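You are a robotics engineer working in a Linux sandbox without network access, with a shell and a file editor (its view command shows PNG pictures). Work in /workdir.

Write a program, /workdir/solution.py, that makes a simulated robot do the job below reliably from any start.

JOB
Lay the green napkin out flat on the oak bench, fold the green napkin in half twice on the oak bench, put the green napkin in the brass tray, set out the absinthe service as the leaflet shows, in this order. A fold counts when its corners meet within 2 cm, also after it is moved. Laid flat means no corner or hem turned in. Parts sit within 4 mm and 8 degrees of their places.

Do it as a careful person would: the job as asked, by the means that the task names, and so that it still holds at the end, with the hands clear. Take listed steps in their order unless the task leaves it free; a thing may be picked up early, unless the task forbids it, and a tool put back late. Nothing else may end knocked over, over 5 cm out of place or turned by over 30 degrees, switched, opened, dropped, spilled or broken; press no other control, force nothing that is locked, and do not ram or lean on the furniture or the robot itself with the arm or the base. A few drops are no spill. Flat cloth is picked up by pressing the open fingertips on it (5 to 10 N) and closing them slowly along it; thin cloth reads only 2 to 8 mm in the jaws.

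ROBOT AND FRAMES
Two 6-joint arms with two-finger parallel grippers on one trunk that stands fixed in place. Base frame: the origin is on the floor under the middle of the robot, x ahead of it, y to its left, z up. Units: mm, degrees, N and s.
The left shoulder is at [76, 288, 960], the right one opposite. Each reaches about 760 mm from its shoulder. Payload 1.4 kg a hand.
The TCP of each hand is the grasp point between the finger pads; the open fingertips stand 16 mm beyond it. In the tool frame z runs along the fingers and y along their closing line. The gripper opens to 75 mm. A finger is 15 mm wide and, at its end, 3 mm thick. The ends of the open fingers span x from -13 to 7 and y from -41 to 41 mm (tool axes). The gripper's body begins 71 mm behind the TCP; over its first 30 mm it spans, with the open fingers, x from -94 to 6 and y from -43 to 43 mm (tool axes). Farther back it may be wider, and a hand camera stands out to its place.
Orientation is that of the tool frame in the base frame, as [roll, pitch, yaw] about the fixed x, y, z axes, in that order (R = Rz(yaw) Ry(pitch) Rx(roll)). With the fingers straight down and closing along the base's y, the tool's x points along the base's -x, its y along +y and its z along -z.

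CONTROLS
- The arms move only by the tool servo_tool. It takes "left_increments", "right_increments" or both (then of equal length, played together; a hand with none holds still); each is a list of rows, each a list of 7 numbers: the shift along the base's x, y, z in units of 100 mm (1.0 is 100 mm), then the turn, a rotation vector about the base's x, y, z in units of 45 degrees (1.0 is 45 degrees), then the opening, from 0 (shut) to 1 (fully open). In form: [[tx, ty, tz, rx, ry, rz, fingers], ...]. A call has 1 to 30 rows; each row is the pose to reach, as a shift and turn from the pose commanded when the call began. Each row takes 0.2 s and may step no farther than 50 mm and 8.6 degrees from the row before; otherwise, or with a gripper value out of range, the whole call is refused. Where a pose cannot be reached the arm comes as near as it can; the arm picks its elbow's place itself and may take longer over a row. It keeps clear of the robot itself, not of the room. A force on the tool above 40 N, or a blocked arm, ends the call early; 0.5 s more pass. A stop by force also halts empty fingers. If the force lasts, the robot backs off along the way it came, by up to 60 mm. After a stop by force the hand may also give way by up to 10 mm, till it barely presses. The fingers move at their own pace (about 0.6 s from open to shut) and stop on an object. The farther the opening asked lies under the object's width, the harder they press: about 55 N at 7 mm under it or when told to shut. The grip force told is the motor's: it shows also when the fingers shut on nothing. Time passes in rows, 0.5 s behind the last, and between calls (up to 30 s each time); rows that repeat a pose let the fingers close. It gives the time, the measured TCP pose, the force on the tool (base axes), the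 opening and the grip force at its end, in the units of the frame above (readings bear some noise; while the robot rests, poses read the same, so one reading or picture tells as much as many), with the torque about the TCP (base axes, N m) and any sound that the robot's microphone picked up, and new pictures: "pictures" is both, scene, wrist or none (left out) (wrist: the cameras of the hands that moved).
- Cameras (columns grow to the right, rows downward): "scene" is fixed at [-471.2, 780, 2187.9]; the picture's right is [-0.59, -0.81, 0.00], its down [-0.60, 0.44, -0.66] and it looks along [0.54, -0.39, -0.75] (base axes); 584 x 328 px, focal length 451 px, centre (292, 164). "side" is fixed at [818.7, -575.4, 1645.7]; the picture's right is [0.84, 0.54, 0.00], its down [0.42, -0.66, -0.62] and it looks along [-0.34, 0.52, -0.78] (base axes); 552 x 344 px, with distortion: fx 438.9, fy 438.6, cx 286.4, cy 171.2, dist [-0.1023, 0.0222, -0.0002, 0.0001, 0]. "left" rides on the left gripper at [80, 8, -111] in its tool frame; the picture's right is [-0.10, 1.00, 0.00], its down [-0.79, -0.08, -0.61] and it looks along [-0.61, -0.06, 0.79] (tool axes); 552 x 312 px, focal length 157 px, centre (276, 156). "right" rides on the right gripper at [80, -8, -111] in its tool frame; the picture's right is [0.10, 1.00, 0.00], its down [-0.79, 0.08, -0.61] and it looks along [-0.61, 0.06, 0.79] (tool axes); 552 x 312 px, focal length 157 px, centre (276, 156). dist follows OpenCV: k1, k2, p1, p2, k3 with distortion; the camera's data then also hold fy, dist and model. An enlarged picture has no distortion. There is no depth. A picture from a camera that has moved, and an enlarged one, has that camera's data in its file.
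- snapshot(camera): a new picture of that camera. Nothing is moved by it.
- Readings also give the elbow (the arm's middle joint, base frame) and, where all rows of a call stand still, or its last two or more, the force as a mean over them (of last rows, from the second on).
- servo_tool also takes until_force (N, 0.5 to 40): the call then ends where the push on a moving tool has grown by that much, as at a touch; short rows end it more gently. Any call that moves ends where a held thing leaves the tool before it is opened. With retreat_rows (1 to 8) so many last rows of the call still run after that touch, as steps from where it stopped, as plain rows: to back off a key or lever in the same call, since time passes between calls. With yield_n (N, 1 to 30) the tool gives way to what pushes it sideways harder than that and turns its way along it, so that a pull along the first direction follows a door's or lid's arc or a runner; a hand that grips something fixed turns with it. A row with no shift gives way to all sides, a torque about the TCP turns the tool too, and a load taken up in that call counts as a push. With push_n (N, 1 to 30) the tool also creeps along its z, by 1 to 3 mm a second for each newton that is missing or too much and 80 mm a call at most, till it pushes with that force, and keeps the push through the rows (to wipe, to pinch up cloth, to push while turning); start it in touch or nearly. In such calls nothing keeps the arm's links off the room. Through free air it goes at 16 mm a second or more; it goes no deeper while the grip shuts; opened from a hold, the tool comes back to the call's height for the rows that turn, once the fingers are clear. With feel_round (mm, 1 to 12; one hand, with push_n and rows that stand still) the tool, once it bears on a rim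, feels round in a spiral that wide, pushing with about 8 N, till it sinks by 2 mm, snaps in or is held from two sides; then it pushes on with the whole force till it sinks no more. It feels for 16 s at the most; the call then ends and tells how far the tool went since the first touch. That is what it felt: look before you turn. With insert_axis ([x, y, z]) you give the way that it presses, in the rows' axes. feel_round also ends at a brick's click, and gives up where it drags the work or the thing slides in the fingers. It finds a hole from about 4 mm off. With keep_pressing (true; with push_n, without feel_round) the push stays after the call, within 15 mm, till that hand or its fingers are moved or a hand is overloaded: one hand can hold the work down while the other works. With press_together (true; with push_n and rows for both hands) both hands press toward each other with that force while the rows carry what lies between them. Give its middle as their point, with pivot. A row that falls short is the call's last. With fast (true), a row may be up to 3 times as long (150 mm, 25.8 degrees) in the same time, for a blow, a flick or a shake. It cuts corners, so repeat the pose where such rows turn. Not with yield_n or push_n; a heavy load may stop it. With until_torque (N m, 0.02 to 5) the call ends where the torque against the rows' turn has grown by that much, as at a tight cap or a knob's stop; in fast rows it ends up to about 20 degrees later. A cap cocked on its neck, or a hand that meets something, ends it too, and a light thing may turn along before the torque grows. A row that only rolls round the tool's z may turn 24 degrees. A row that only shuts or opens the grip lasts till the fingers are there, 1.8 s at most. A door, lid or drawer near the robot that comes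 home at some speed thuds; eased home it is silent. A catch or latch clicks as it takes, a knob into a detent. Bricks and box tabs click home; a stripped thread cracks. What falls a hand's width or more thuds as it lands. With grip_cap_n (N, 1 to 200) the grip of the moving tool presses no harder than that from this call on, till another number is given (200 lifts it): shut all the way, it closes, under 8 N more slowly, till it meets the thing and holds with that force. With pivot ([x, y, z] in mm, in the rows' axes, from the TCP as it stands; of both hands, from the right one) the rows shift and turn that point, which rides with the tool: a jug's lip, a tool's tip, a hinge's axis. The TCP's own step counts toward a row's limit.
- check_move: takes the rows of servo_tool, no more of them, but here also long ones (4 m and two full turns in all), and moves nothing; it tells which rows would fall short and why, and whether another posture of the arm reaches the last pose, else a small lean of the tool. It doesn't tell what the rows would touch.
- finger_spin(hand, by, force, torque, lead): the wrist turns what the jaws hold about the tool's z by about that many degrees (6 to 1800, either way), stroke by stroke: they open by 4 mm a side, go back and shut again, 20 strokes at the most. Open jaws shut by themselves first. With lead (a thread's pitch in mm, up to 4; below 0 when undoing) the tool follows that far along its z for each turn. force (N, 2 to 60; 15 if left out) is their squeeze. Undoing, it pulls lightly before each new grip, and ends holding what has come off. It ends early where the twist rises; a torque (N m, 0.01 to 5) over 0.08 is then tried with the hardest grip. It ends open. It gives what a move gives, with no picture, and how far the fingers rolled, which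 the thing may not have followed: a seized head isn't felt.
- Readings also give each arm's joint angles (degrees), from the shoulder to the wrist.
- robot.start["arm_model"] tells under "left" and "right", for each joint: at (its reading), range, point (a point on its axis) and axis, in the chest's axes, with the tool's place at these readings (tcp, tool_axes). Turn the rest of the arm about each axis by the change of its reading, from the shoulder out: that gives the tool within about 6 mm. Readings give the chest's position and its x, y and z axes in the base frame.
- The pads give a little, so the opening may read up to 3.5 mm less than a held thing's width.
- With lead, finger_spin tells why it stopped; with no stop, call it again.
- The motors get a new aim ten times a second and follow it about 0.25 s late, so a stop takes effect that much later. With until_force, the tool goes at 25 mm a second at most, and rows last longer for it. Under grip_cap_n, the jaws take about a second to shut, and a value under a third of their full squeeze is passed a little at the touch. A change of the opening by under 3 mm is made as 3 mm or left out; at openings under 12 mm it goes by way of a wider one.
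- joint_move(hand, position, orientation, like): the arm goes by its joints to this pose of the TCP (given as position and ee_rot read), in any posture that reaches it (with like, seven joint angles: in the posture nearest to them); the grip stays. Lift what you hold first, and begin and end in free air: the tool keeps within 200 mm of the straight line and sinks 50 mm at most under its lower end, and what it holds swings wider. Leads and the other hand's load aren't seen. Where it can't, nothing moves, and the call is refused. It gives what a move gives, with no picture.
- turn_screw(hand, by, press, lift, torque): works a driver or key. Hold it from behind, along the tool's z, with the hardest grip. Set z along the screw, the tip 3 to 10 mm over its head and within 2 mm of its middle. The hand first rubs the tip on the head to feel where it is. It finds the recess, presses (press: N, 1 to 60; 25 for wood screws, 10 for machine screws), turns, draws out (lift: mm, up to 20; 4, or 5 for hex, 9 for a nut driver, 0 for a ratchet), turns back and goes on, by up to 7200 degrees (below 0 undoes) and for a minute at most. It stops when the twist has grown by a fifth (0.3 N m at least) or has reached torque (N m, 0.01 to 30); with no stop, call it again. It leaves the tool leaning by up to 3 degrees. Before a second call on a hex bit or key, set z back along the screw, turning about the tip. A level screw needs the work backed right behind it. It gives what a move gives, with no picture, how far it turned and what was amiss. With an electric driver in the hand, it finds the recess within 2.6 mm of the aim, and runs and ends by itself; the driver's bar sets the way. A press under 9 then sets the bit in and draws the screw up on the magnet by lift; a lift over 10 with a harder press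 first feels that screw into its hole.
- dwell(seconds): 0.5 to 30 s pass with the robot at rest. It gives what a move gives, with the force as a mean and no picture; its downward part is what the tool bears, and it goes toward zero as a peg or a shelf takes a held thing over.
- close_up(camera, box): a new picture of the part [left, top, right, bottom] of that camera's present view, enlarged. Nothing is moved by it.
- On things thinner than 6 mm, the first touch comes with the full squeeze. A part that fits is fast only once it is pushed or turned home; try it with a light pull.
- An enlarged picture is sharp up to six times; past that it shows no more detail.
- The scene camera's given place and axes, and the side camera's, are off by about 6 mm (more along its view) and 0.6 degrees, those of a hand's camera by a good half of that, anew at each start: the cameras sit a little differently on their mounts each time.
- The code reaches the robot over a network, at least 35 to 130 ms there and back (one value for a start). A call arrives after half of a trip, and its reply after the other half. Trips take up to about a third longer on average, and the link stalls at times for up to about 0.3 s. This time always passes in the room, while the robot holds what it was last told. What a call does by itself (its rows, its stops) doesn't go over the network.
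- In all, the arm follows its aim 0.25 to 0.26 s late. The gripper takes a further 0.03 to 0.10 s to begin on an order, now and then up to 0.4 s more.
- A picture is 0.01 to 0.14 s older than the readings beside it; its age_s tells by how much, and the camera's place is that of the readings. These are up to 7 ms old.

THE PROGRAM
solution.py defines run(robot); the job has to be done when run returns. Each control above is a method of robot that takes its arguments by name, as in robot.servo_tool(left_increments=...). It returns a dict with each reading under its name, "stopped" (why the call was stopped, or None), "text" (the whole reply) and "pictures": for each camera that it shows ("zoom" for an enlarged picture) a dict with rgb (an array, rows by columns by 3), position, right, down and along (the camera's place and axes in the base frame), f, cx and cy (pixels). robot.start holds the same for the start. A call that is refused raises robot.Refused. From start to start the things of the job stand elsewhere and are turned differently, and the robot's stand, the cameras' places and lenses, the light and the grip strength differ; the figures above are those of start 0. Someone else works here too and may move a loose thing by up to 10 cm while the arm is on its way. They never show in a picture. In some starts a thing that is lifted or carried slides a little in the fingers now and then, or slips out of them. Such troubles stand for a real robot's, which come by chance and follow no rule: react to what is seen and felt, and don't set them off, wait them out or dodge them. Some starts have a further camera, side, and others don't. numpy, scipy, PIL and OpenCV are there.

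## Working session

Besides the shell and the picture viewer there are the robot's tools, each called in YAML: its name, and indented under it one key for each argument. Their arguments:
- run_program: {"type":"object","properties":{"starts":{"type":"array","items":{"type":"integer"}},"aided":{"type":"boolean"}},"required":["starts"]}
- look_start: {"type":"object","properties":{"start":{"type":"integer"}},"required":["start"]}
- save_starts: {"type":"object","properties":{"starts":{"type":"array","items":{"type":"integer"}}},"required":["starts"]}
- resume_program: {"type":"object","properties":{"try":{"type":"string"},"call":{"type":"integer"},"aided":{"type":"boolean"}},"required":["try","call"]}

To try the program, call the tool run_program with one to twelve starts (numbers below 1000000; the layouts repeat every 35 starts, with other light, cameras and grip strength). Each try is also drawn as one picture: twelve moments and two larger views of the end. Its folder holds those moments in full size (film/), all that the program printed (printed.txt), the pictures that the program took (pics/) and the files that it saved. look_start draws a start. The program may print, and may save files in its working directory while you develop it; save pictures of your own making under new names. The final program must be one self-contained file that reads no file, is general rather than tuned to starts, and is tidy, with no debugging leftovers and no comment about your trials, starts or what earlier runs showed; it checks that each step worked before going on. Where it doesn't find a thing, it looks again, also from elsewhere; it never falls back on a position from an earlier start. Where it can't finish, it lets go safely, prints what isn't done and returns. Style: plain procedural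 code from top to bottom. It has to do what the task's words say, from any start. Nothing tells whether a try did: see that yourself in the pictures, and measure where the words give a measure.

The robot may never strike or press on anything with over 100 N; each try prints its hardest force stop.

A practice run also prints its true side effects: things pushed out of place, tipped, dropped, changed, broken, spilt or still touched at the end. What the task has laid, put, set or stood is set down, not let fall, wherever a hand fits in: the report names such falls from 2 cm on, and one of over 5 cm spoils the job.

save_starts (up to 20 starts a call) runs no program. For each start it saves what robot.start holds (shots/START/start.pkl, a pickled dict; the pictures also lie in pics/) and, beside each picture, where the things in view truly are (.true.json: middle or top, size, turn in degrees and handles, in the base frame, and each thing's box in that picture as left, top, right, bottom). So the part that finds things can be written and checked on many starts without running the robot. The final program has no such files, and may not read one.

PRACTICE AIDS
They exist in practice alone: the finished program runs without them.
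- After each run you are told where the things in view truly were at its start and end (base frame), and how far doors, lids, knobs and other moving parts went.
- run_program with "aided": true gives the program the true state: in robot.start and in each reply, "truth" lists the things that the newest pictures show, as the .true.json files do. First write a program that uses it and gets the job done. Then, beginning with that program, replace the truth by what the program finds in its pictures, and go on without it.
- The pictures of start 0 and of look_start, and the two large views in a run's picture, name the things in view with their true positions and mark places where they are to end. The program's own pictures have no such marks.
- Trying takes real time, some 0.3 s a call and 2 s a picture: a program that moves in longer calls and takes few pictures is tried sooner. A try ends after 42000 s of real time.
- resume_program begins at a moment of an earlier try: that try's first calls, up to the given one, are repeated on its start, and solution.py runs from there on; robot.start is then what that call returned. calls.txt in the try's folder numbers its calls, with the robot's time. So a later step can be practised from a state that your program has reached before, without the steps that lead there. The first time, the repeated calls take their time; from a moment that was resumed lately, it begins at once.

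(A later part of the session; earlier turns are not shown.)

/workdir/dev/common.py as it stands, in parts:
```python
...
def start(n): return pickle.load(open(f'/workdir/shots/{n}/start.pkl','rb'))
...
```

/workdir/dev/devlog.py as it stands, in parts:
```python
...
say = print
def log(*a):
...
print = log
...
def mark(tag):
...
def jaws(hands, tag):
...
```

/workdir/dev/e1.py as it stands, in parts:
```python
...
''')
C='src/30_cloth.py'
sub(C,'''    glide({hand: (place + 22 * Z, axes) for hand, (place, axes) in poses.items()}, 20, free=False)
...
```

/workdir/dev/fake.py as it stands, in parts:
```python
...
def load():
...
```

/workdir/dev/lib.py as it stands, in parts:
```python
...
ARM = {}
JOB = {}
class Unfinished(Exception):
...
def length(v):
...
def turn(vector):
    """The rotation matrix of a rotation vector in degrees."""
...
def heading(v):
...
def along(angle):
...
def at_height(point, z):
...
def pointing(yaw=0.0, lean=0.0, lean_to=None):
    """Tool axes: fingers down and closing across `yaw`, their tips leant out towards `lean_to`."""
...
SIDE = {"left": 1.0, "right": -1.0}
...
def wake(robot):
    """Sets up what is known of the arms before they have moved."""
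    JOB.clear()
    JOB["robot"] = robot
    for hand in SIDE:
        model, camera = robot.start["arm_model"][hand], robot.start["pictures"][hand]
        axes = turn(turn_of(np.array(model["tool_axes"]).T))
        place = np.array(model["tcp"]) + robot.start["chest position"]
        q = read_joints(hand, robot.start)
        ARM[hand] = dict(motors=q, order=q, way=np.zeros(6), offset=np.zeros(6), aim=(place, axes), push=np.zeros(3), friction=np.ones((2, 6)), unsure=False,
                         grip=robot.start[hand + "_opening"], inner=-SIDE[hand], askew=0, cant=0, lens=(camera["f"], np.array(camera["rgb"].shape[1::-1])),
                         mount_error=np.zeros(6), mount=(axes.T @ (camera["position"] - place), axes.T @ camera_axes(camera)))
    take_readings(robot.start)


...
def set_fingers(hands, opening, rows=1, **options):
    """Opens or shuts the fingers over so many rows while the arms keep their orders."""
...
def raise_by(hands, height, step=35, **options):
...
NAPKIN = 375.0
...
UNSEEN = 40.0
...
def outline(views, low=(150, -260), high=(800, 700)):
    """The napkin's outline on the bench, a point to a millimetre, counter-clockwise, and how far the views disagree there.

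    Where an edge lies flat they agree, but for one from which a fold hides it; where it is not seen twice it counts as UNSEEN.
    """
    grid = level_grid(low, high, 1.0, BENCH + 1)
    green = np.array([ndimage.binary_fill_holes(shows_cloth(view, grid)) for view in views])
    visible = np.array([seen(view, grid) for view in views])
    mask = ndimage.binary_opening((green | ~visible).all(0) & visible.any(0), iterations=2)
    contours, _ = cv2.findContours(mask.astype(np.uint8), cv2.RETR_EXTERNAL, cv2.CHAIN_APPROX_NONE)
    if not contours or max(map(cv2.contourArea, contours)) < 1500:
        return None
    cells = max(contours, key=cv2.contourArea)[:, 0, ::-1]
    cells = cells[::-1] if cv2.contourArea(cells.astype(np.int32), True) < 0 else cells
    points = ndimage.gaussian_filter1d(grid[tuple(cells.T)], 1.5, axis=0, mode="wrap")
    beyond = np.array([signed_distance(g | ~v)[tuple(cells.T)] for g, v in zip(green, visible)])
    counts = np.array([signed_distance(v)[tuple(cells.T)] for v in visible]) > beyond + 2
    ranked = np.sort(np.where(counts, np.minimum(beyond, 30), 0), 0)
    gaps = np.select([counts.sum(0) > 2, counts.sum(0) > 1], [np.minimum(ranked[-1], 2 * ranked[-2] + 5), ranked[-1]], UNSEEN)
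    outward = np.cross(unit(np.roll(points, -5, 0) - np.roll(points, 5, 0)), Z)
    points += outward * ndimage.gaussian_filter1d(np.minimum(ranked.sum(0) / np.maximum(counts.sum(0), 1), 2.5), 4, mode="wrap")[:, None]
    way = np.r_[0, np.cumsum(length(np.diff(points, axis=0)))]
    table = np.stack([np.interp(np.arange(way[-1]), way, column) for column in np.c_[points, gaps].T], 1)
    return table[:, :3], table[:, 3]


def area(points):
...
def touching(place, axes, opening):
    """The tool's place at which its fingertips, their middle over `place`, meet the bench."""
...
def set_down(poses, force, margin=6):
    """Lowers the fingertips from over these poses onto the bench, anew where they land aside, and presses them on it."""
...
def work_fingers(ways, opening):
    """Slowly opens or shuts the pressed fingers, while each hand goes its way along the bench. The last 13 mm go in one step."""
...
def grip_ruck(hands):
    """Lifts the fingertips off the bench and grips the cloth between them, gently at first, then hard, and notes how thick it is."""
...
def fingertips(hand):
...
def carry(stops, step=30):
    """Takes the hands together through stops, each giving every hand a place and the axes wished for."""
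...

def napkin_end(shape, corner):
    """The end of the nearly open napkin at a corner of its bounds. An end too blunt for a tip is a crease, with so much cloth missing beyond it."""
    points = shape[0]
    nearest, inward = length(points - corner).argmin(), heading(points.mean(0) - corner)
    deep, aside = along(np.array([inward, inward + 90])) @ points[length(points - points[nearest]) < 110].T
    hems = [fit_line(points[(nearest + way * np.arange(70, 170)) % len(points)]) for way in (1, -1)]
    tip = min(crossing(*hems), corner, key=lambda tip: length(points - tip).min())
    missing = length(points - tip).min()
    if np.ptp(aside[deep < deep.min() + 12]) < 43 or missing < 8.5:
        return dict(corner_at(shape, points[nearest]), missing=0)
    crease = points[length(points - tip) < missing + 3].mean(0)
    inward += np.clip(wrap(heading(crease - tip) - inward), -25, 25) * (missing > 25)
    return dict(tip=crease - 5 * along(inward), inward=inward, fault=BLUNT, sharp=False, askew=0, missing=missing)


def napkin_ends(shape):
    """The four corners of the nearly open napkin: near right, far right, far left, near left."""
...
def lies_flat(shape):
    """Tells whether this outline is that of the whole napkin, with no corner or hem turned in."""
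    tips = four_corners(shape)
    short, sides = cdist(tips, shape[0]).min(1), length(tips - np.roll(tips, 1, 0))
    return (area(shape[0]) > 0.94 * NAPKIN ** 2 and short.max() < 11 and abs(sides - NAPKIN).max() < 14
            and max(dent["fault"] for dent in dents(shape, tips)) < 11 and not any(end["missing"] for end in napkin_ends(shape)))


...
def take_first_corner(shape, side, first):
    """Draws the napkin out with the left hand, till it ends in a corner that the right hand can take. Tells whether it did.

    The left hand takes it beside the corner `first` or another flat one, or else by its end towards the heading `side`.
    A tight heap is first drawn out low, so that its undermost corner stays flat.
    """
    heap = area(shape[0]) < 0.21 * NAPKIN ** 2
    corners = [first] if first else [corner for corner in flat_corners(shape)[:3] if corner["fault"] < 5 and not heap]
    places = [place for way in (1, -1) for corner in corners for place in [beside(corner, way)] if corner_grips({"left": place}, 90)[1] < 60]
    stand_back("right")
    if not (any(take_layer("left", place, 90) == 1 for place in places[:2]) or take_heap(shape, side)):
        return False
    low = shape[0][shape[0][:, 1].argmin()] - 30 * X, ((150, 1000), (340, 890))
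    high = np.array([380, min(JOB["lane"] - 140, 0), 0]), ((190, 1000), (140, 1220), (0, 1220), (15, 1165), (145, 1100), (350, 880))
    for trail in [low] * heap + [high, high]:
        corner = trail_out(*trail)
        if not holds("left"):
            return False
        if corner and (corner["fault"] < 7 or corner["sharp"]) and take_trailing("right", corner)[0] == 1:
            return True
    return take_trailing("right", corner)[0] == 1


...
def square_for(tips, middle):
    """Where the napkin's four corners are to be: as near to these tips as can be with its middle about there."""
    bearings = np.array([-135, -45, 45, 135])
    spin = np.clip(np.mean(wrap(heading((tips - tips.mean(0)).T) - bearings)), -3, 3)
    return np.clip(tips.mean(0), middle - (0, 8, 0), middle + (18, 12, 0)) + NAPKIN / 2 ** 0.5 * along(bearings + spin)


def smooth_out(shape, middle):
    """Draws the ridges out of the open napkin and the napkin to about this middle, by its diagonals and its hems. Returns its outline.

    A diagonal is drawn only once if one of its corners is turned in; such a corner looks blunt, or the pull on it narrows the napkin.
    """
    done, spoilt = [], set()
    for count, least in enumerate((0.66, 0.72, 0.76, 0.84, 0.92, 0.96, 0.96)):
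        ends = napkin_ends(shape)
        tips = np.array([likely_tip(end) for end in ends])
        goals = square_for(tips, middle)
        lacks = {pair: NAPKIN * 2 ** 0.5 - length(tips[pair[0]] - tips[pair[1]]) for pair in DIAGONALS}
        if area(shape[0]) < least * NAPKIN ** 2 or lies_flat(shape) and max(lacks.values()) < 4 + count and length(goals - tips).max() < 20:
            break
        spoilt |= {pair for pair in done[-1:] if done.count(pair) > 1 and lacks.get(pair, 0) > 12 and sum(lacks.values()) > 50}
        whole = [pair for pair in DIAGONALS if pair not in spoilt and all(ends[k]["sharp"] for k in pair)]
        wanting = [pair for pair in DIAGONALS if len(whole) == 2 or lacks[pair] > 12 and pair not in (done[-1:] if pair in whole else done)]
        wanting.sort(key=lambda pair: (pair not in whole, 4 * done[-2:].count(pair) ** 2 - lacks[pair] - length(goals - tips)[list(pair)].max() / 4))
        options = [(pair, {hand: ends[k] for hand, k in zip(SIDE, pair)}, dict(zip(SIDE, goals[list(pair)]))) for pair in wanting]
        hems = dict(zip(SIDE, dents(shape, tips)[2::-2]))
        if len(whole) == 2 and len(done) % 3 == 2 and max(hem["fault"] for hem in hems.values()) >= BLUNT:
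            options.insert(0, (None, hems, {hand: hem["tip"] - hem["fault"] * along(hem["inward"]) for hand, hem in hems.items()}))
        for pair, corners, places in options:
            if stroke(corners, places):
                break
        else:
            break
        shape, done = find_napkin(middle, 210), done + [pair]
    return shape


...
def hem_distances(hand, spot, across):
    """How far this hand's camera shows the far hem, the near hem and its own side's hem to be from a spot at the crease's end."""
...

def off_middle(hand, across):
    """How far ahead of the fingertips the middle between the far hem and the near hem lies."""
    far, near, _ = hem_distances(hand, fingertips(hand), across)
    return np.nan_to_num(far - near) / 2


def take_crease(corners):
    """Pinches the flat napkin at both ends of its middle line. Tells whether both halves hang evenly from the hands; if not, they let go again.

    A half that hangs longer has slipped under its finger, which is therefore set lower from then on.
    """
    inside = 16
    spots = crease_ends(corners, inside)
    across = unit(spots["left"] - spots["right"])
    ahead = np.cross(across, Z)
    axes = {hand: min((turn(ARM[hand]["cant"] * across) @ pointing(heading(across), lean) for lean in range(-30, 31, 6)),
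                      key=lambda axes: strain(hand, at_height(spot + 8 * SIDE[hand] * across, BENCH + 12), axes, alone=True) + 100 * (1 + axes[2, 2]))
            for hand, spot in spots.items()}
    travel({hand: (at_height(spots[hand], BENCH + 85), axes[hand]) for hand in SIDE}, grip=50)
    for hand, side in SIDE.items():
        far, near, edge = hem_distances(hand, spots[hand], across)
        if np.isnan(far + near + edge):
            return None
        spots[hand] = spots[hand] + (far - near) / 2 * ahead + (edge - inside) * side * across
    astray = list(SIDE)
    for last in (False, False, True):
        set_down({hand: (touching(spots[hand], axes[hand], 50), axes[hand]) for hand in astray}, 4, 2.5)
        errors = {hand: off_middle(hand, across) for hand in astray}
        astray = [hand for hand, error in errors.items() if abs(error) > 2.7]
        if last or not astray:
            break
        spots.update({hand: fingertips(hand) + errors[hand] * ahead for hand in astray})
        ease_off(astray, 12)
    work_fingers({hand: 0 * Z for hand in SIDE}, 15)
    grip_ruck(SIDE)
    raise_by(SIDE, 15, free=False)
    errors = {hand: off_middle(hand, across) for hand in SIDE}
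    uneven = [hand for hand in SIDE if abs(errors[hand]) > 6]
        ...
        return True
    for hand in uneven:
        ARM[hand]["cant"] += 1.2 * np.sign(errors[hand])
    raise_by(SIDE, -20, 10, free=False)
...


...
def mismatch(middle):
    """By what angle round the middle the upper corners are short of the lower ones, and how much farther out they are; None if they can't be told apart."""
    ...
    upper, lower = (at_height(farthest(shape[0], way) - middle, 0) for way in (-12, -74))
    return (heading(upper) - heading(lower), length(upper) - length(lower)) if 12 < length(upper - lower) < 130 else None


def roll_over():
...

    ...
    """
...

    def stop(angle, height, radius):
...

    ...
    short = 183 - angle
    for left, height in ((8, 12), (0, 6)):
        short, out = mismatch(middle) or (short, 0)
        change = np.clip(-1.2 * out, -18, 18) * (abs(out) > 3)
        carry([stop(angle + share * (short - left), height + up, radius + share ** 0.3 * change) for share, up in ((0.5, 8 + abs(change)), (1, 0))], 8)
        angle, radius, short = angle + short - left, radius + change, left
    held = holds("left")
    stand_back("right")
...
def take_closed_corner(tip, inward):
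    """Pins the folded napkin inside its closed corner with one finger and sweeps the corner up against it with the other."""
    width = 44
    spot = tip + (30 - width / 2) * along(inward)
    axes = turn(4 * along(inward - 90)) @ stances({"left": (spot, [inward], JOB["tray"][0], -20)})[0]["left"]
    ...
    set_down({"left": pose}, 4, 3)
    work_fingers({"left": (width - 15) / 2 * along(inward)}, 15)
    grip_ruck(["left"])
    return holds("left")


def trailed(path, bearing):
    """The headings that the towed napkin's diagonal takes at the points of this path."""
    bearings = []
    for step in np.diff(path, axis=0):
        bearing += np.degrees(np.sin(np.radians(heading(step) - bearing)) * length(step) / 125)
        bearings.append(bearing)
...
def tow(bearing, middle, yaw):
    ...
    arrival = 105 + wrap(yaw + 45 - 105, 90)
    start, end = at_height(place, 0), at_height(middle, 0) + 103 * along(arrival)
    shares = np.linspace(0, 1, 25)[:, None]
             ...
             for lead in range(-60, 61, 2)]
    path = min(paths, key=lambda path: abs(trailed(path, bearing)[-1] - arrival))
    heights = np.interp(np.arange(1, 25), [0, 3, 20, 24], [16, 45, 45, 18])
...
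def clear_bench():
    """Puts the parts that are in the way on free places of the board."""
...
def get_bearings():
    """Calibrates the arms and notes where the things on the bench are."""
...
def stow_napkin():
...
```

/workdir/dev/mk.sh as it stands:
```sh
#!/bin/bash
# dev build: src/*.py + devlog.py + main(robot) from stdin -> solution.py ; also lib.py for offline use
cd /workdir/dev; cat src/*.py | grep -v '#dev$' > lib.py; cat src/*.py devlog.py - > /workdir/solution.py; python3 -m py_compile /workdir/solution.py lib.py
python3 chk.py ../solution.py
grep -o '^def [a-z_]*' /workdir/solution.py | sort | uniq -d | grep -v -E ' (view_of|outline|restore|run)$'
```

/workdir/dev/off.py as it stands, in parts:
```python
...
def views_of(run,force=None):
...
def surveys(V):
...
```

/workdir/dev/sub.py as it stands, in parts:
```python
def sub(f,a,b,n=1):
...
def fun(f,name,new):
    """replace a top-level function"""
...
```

```bash
cd /workdir/dev; cat tip.py | head -20; cat > t_tuck.py <<'E'
import sys,glob,pickle,re,os,numpy as np
from lib import *
for d in sorted(sum((glob.glob(f'/workdir/runs/{a}_*') for a in sys.argv[1:]),[])):
    try: L=pickle.load(open(d+'/log.pkl','rb'))
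    except Exception: continue
    if not L['log'][0][2].get('truth'): continue
    n0=min(L['states'] or [0]); 
    for n,(tag,arm,job) in L['states'].items():
        if tag!='tucked' or n>=len(L['log']): continue
        sh=job['shape']; tr={}
        for e in L['log'][:n+1]: tr.update({t['name']:t for t in e[2].get('truth',[])})
        c=np.array(tr['green napkin']['own_corners']); E=napkin_ends(sh)
        ks=[length((c-e['tip'])[:,:2]).argmin() for e in E]
        for j,e in enumerate(E):
            if 0<e['missing']<30:
                k=ks[j]; near=length(sh[0]-e['tip'])<20
                print(d[-12:-9],d[-3:],n,j,'miss',round(e['missing']),'gap',np.percentile(sh[1][near],[50,90]).round(),'h',round(c[k,2]-736),'sides',(length(c[k]-c[k-1])-375).round(),(length(c[k]-c[k-3])-375).round(),'diag',(length(c[k]-c[k-2])-530).round())
E
python3 t_tuck.py 100 102 10[3-9] 11[0-2] 2>&1 | head -50
```

```text
from off import *
# tip.py RUN@survey_last_call:cornerindex ...  -> crops of the 3 best views of a corner
ims=[]; cache={}
for a in sys.argv[1:]:
    run,s=a.split('@'); V=views_of(run)
    for t in s.split(','):
        n,k=map(int,t.split(':')); S=[s for s in surveys(V) if s[-1]['n']==n][0]; e=napkin_ends(outline(S))[k]; p=e['tip']
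        vs=sorted([v for v in S if seen(v,p[None])[0]],key=lambda v:length(v['place']-p)/v['f'])[:3]
        for j in range(3):
            if j>=len(vs): ims.append(ims[0]*0); continue
            v=vs[j]; g=level_grid(p[:2]-40,p[:2]+40-.01,.4,BENCH+1); o=cv2.remap(v['rgb'],project(v,g).astype(np.float32),None,cv2.INTER_CUBIC)[::-1,::-1].astype(float)
            m=o[...,1]>o[...,0]+10; o=np.where(m[...,None],np.clip(o+2*(o[...,1:2]-np.median(o[m,1]))+40,0,255),o).astype(np.uint8).copy()
            d=unit((v['place']-p)*[1,1,0])*90; cv2.circle(o,(int(100-d[1]),int(100-d[0])),4,(255,0,0),-1); cv2.putText(o,f'{run[-4:]}#{n}',(2,12),0,.45,(255,255,0),1); ims.append(o)
while len(ims)%6: ims.append(ims[0]*0)
os.system('rm -f /workdir/view/z.png'); cv2.imwrite('/workdir/view/z.png',np.vstack([np.hstack(ims[i:i+6]) for i in range(0,len(ims),6)])[...,::-1])
109 422 281 2 miss 9 gap [2. 2.] h 0 sides -16.0 -14.0 diag -17.0
109 422 591 2 miss 13 gap [3. 6.] h 0 sides -15.0 -16.0 diag -21.0
109 422 706 2 miss 27 gap [3. 4.] h 0 sides -26.0 -29.0 diag -55.0
```

```bash
cd /workdir/dev; sed -n 30,70p off.py | cut -c1-260; cat > t_tuck2.py <<'E'
from off import *
for run in sys.argv[1:]:
    V=views_of(run)
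    for S in surveys(V):
        sh=outline(S)
        if sh is None or area(sh[0])<.85*375**2: continue
        for j,e in enumerate(napkin_ends(sh)):
            if 0<e['missing']<25:
                near=length(sh[0]-e['tip'])<20; print(run[-4:],S[-1]['n'],j,'miss',round(e['missing']),'gap',np.percentile(sh[1][near],[50,90]).round(),flush=True)
E
timeout 550 python3 t_tuck2.py 113_start100{0,1,2,3,4,5} > /tmp/a.txt 2>&1 & timeout 550 python3 t_tuck2.py 113_start10{06,07,08,11,19,30} > /tmp/b.txt 2>&1; wait; cat /tmp/a.txt /tmp/b.txt
```

```text
    g=level_grid((200,-300),(750,600),3.0,BENCH); G=[grain(v,g) for v in cal]; ref=sum(a*b for a,b in G)/np.maximum(sum(b*1. for a,b in G),1)
    for v in V[24:]:
        hs=[v['name']] if v['name'] in SIDE else [o[1] for o in v['opts'] if o[0]>-3] or list(SIDE)
        if force: hs=[force]
        if len(hs)>1: hs=[max(hs,key=lambda h:(lambda a,b:(a*b*ref).sum())(*grain(setq(v,h),g)))]
        setq(v,hs[0])
    return V
def draw(views,tag,lane=125):
    sh=outline(views); low,high,cell=(170,lane-300),(720,lane+280),1.5
    g=level_grid(low,high,cell,BENCH+1)
    im=sum(np.clip(sample(v['rgb'],project(v,g))*1.2,0,255)*seen(v,g)[...,None] for v in views)/np.maximum(sum(seen(v,g)*1. for v in views),1)[...,None]
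    k=im[...,1]>im[...,0]+15; im=np.where(k[...,None],np.clip(im+2.5*(im[...,1:2]-np.median(im[k,1]))+20,0,255),im) if k.any() else im
    im=im.astype(np.uint8)[::-1,::-1].copy(); px=lambda p:(int((high[1]-p[1])/cell),int((high[0]-p[0])/cell)); txt=''
    if sh is not None:
        for p,gp in zip(*sh): cv2.circle(im,px(p),0,(0,0,255) if gp<3 else (0,255,255) if gp<6 else (255,255,0) if gp<12 else (255,0,0),-1)
        a=area(sh[0])/NAPKIN**2; tag+=f' {a:.2f}'
        if a>.6:
            e=napkin_ends(sh); tips=np.array([likely_tip(x) for x in e]); fc=four_corners(sh)
            txt=f"lacks {[int(NAPKIN*2**.5-length(tips[i]-tips[j])) for i,j in DIAGONALS]} sharp {[int(x['sharp']) for x in e]} miss {[int(x['missing']) for x in e]} short {int(cdist(fc,sh[0]).min(1).max())} sides {int(abs(length(fc-np.roll(fc,1,0))-NAPKIN).ma
    cv2.putText(im,tag,(3,22),0,.8,(255,255,0),2); return im,tag+' '+txt,sh
def surveys(V):
    k=24
    while k+8<=len(V):
        if [v['hand'][0] for v in V[k:k+8]]==list('llllrrrr') and V[k+7]['n']-V[k]['n']<45 and all(v['name']=='zoom' for v in V[k:k+8]): yield V[k:k+8]; k+=8
        else: k+=1
if __name__=='__main__':
    for run in sys.argv[1:]:
        print(run); V=views_of(run)
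        for s in surveys(V):
            im,txt,_=draw(s,f"#{s[-1]['n']}"); print(txt.replace(', ',',')); cv2.imwrite(f"/workdir/runs/{run}/o{s[-1]['n']:04d}.png",im[...,::-1])
1000 352 0 miss 21 gap [12. 16.]
1000 380 0 miss 22 gap [10. 14.]
1000 408 0 miss 17 gap [10. 15.]
1000 553 0 miss 14 gap [10. 12.]
1000 581 0 miss 12 gap [ 9. 13.]
1000 832 0 miss 9 gap [ 9. 11.]
1000 858 0 miss 9 gap [ 9. 11.]
1000 1379 1 miss 16 gap [12. 18.]
1000 1379 3 miss 20 gap [ 6. 10.]
1003 705 0 miss 24 gap [8. 9.]
1003 733 0 miss 18 gap [5. 6.]
1005 361 2 miss 11 gap [3. 4.]
1005 391 2 miss 11 gap [4. 4.]
1007 288 0 miss 23 gap [4. 5.]
1007 347 0 miss 24 gap [5. 6.]
1007 392 0 miss 16 gap [10. 11.]
1007 420 0 miss 18 gap [7. 8.]
1007 450 0 miss 16 gap [2. 3.]
1007 479 0 miss 14 gap [6. 7.]
1007 522 0 miss 13 gap [5. 6.]
1007 577 0 miss 13 gap [5. 6.]
1007 632 0 miss 11 gap [ 5. 10.]
1007 632 1 miss 11 gap [5. 7.]
1007 662 0 miss 15 gap [2. 2.]
1007 690 0 miss 13 gap [5. 6.]
1007 734 0 miss 15 gap [2. 4.]
1007 762 0 miss 11 gap [6. 6.]
1007 792 0 miss 15 gap [2. 4.]
1007 836 0 miss 23 gap [2. 3.]
1019 302 2 miss 16 gap [40. 40.]
1019 374 2 miss 13 gap [40. 40.]
1019 466 2 miss 20 gap [40. 40.]
1019 504 2 miss 18 gap [40. 40.]
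1019 595 2 miss 25 gap [40. 40.]
1019 632 2 miss 23 gap [40. 40.]
1019 723 2 miss 23 gap [40. 40.]
1019 759 2 miss 21 gap [40. 40.]
```

```bash
cd /workdir/dev; python3 - <<'E'
from sub import *
sub('10_arm','askew=0, cant=0,','askew=0, advance=2.25 + 0.75 * SIDE[hand],')
sub('10_arm','advance=2.25 + 0.75 * SIDE[hand], lens=(camera["f"], np.array(camera["rgb"].shape[1::-1])),\n                         mount_error=np.zeros(6), mount=','advance=2.25 + 0.75 * SIDE[hand],\n                         lens=(camera["f"], np.array(camera["rgb"].shape[1::-1])), mount_error=np.zeros(6),\n                         mount=')
fun('35_fold','off_middle','''
def off_middle(hand, across, advance=0):
    """How far the fingertips have to go ahead to stand so far beyond the middle between the near hem and the far hem."""
    far, near, _ = hem_distances(hand, fingertips(hand), across)
    return np.nan_to_num((far - near) / 2 + advance)
''')
sub('35_fold','A half that hangs longer has slipped under its finger, which is therefore set lower from then on.','A hand from which one half hangs longer aims farther towards that half from then on.')
sub('35_fold','turn(ARM[hand]["cant"] * across) @ pointing(heading(across), lean) for','pointing(heading(across), lean) for')
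sub('35_fold','''            return None
        spots[hand] = spots[hand] + (far - near) / 2 * ahead''','''            return False
        spots[hand] = spots[hand] + ((far - near) / 2 + ARM[hand]["advance"]) * ahead''')
sub('35_fold','''    for last in (False, False, True):
        set_down({hand: (touching(spots[hand], axes[hand], 50), axes[hand]) for hand in astray}, 4, 2.5)
        errors = {hand: off_middle(hand, across) for hand in astray}
        say('set', [int(2 * e) for e in errors.values()], end=' ')  #dev
        astray = [hand for hand, error in errors.items() if abs(error) > 2.7]''','''    for last in (False, False, False, True):
        set_down({hand: (touching(spots[hand], axes[hand], 50), axes[hand]) for hand in astray}, 4, 2.5)
        errors = {hand: off_middle(hand, across, ARM[hand]["advance"]) for hand in astray}
        say('set', *[h[0] + str(int(2 * (e - ARM[h]['advance']))) for h, e in errors.items()], end=' ')  #dev
        astray = [hand for hand, error in errors.items() if abs(error) > 2.3]''')
sub('35_fold','ARM[hand]["cant"] += 1.2 * np.sign(errors[hand])','ARM[hand]["advance"] += 4 * np.sign(errors[hand])')
# roll
sub('35_fold','''return (heading(upper) - heading(lower), length(upper) - length(lower)) if 12 < length(upper - lower) < 130 else None''','''return (heading(upper) - heading(lower) - 1.4, length(upper) - length(lower)) if 15 < length(upper - lower) < 130 else None''')
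sub('35_fold','''    for left, height in ((8, 12), (0, 6)):
        short, out = mismatch(middle) or (short, 0)
        change = np.clip(-1.2 * out, -18, 18) * (abs(out) > 3)
        carry([stop(angle + share * (short - left), height + up, radius + share ** 0.3 * change) for share, up in ((0.5, 8 + abs(change)), (1, 0))], 8)
        angle, radius, short = angle + short - left, radius + change, left
''','''    for spare in (6.5, 0, 0.3):
        short, out = mismatch(middle) or (short, 0)
        change = np.clip(-1.2 * out, -18, 18) * (abs(out) > 3)
        if short > spare:
            carry([stop(angle + share * (short - spare), 14 + up, radius + share ** 0.3 * change) for share, up in ((0.5, 6 + abs(change)), (1, 0))], 8)
            angle, radius, short = angle + short - spare, radius + change, spare
    carry([stop(angle, 6, radius)], 8)
''')
# closed corner
sub('35_fold','''    width = 44
    spot = tip + (30 - width / 2) * along(inward)''','''    width = 50
    spot = tip + (35 - width / 2) * along(inward)''')
sub('35_fold','''    work_fingers({"left": (width - 15) / 2 * along(inward)}, 15)
    grip_ruck(["left"])
''','''    work_fingers({"left": (width - 15) / 2 * along(inward)}, 15)
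    raise_by(["left"], 0.5, push=-2 * Z, free=False)
    set_fingers("left", 0, grip_cap_n=6)
    say('bite', ARM['left']['opening'], end='/'); jaws(['left'], 'bite')  #dev
    grip_ruck(["left"])
    say(ARM['left']['opening'], end=' ')  #dev
''')
# tow
sub('35_fold','length(step) / 125)','length(step) / 140)')
sub('35_fold','at_height(middle, 0) + 103 * along(arrival)','at_height(middle, 0) + 103 * along(arrival + 5)')
sub('35_fold','abs(trailed(path, bearing)[-1] - arrival))','abs(trailed(path, bearing)[-1] + 6 - arrival))')
# smoothing
sub('30_cloth','NAPKIN / 2 ** 0.5 * along(bearings + spin)','(NAPKIN / 2 ** 0.5 - 2) * along(bearings + spin)')
sub('30_cloth','''        if area(shape[0]) < least * NAPKIN ** 2 or lies_flat(shape) and max(lacks.values()) < 4 + count and length(goals - tips).max() < 20:''',
'''        smooth = max(lacks.values()) < min(7 + 2 * count, 13) and sum(lacks.values()) < 12 + 2 * count
        if area(shape[0]) < least * NAPKIN ** 2 or lies_flat(shape) and smooth and length(goals - tips).max() < 20:''')
sub('30_cloth','def napkin_end(shape, corner):','''def shortfall(shape, tip):
    """How far the outline stays short of this tip, less what a tip that curls up accounts for."""
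    distances = length(shape[0] - tip)
    gap = np.median(shape[1][distances < distances.min() + 12])
    return distances.min() - 1.5 * np.clip(gap - 6, 0, 5) * (gap < UNSEEN)


def napkin_end(shape, corner):''')
sub('30_cloth','< 43 or missing < 8.5:','< 43 or shortfall(shape, tip) < 8.5:')
sub('30_cloth','short, sides = cdist(tips, shape[0]).min(1), length','short, sides = np.array([shortfall(shape, tip) for tip in tips]), length')
E
cat > m_c2.py <<'E'
def main(robot):
    wake(robot); JOB['side'] = 'side' in robot.start['pictures']; JOB['fixed'] = robot.log[0][3]; JOB['limit'] = 2800
    get_bearings(); mark('cal'); clear_bench()
    try: stow_napkin()
    except Unfinished as e: say('NOT', e)
E
./mk.sh < m_c2.py; cat t_dry.py | head -40; timeout 500 python3 t_dry.py 0 2>&1 | grep -v "leeway 1 " | tail -15 | cut -c1-200
```

```text
import sys, fake, numpy as np
S = fake.load()
def poly(c):
    c = np.array([[*p, 736.] for p in c]); P = np.concatenate([np.linspace(a, b, int(np.linalg.norm(b - a)), endpoint=False) for a, b in zip(c, np.roll(c, -1, 0))]); return P, np.zeros(len(P))
for n in map(int, sys.argv[1:]):
    print('=== layout', n); r = S.Logged(fake.Robot(S, n)); S.wake(r); J = S.JOB; T = r.truth; J['limit'] = 1e9
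    J['front'] = T['oak bench']['top'][0] - 400 if 'top' in T['oak bench'] else T['oak bench']['centre'][0] - 400
    J['posts'] = [(x, y, a + 8, z) for x, y, a, z in S.truth_posts()]; J['lane'] = lane = max(T['absinthe board']['centre'][1] + 373, T['walnut serving plank']['centre'][1] + 355)
    c1 = np.array(T['green napkin']['own_corners'][1]); heap = poly(c1[:2] + np.array([[60 * np.sin(a), 115 - 115 * np.cos(a)] for a in np.arange(0, 6.2, .5)]))
    sq = lambda x0, x1, dy: poly([(x0, lane - 187 + dy), (x1, lane - 187 + dy), (x1, lane + 187 + dy), (x0, lane + 187 + dy)])
    shapes = [heap, heap, poly([(310,lane-170),(497,lane-170),(497,lane+17),(310,lane+17)]), sq(235, 570, -25), sq(240, 590, -10), poly([(245,lane-185),(615,lane-185),(615,lane+185),(400,lane+160),(245,lane+185)]), poly([(245,lane-185),(615,lane-185),(595,lane+20),(615,lane+185),(245,lane+185)]), poly([(245,lane-185),(615,lane-185),(615,lane+140),(570,lane+185),(245,lane+185)]), poly([(290,lane-185),(615,lane-185),(615,lane+185),(245,lane+185),(245,lane-140)]), sq(280, 620, 10), sq(260, 620, 0), sq(245, 619, 0), sq(245, 619, 0), sq(245, 619, 0)]; r._r.limit = -12
    S.find_napkin = lambda m, h: (S.survey(m, h), shapes.pop(0) if len(shapes) > 1 else shapes[0])[1]; S.outline = lambda *a, **k: None
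    cs = [(c1, 90, 10), ((390, 60, 736), 90, 3), ((300, lane - 60, 736), 10, 3), (c1 + (0, 20, 0), 117, 3), ((315, lane - 100, 736), 19, 3)] + [((390, 60, 736), 90, 3), ((300, lane - 60, 736), 10, 3)] * 5
    def tc(h, m, half, way, fits):
        S.inspect(h, S.square_round(m, half)); p, i, f = cs.pop(0); p = np.array(p, float); assert fits(p), p; return dict(tip=p, inward=i, fault=f, sharp=f<9, askew=-36*(h=='right'))
    S.stretch = lambda x, z, a, most=0: (S.carry([S.pair(x, z, a + 105 * (z > 1100) + 10, 70)]), a + 105 * (z > 1100))[1]
    S.trailing_corner = tc; S.stand_back('left', 'right')
    S.spread_napkin(S.find_napkin(heap[0].mean(0), 160)); print()
    S.tuck_in(np.array([[330,540,736],[505,470,736],[430,305,736],[260,370,736.]]), np.array([413,453,757.]), 0.5)
    S.hem_distances = lambda h, s, a: (171, 163, 16); S.outline = lambda *a, **k: sq(330, 505, 0); S.find_napkin = lambda *a: None; S.fold_twice(sq(245, 619, 0))
   ! room 14 leeway 0 ['left', 'right'] glide:497<shift:501<raise_by:505<set_down:1044 {'left': array([465., 294., 750.]), 'right': array([460., -42., 751.])}
   ! room 12 leeway -4 ['left', 'right'] glide:497<set_down:1043<take_crease:1659<fold_twice:1762 {'left': array([474., 298., 775.]), 'right': array([452., -51., 750.])}
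   ! room -1 leeway -4 ['left', 'right'] glide:497<shift:501<raise_by:505<set_down:1044 {'left': array([468., 295., 750.]), 'right': array([449., -52., 738.])}
   ! room 17 leeway -4 ['right'] glide:497<set_down:1043<take_crease:1659<fold_twice:1762 {'right': array([457., -48., 762.])}
   ! room -1 leeway -4 ['right'] glide:497<shift:501<raise_by:505<set_down:1044 {'right': array([448., -53., 738.])}
   ! room -1 leeway -4 ['left', 'right'] glide:497<shift:501<raise_by:505<set_down:1051 {'left': array([470., 301., 750.]), 'right': array([446., -52., 738.])}
set l8 r8    ! room -1 leeway -4 ['left', 'right'] fold_twice:1762<<module>:20 {'left': array([467., 296., 750.]), 'right': array([446., -52., 738.])}
   ! room 2 leeway -4 ['left', 'right'] glide:497<shift:501<raise_by:505<ease_off:1070 {'left': array([476., 298., 762.]), 'right': array([453., -51., 751.])}
   ! room -0 leeway -4 ['left', 'right'] glide:497<shift:501<raise_by:505<ease_off:1071 {'left': array([464., 295., 752.]), 'right': array([448., -53., 739.])}
   ! room -0 leeway -4 ['left', 'right'] take_crease:1668<fold_twice:1762<<module>:20 {'left': array([464., 295., 752.]), 'right': array([448., -53., 739.])}
   ! room -0 leeway -4 ['left', 'right'] take_crease:1668<fold_twice:1762<<module>:20 {'left': array([464., 295., 752.]), 'right': array([448., -53., 739.])}
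   ! room -0 leeway -4 ['left', 'right'] take_crease:1668<fold_twice:1762<<module>:20 {'left': array([464., 295., 752.]), 'right': array([448., -53., 739.])}
   ! room 16 leeway -4 ['left', 'right'] glide:497<shift:501<raise_by:505<grip_ruck:1085 {'left': array([474., 298., 772.]), 'right': array([456., -48., 760.])}
   ! room 32 leeway -4 ['left', 'right'] glide:497<shift:501<raise_by:505<take_crease:1670 {'left': array([474., 296., 787.]), 'right': array([459., -43., 771.])}
tent [8, 8] strip [133 129 132 137]; mis 0.4 0; mis 0.4 0; mis 0.4 0; fold 231/231; 
```

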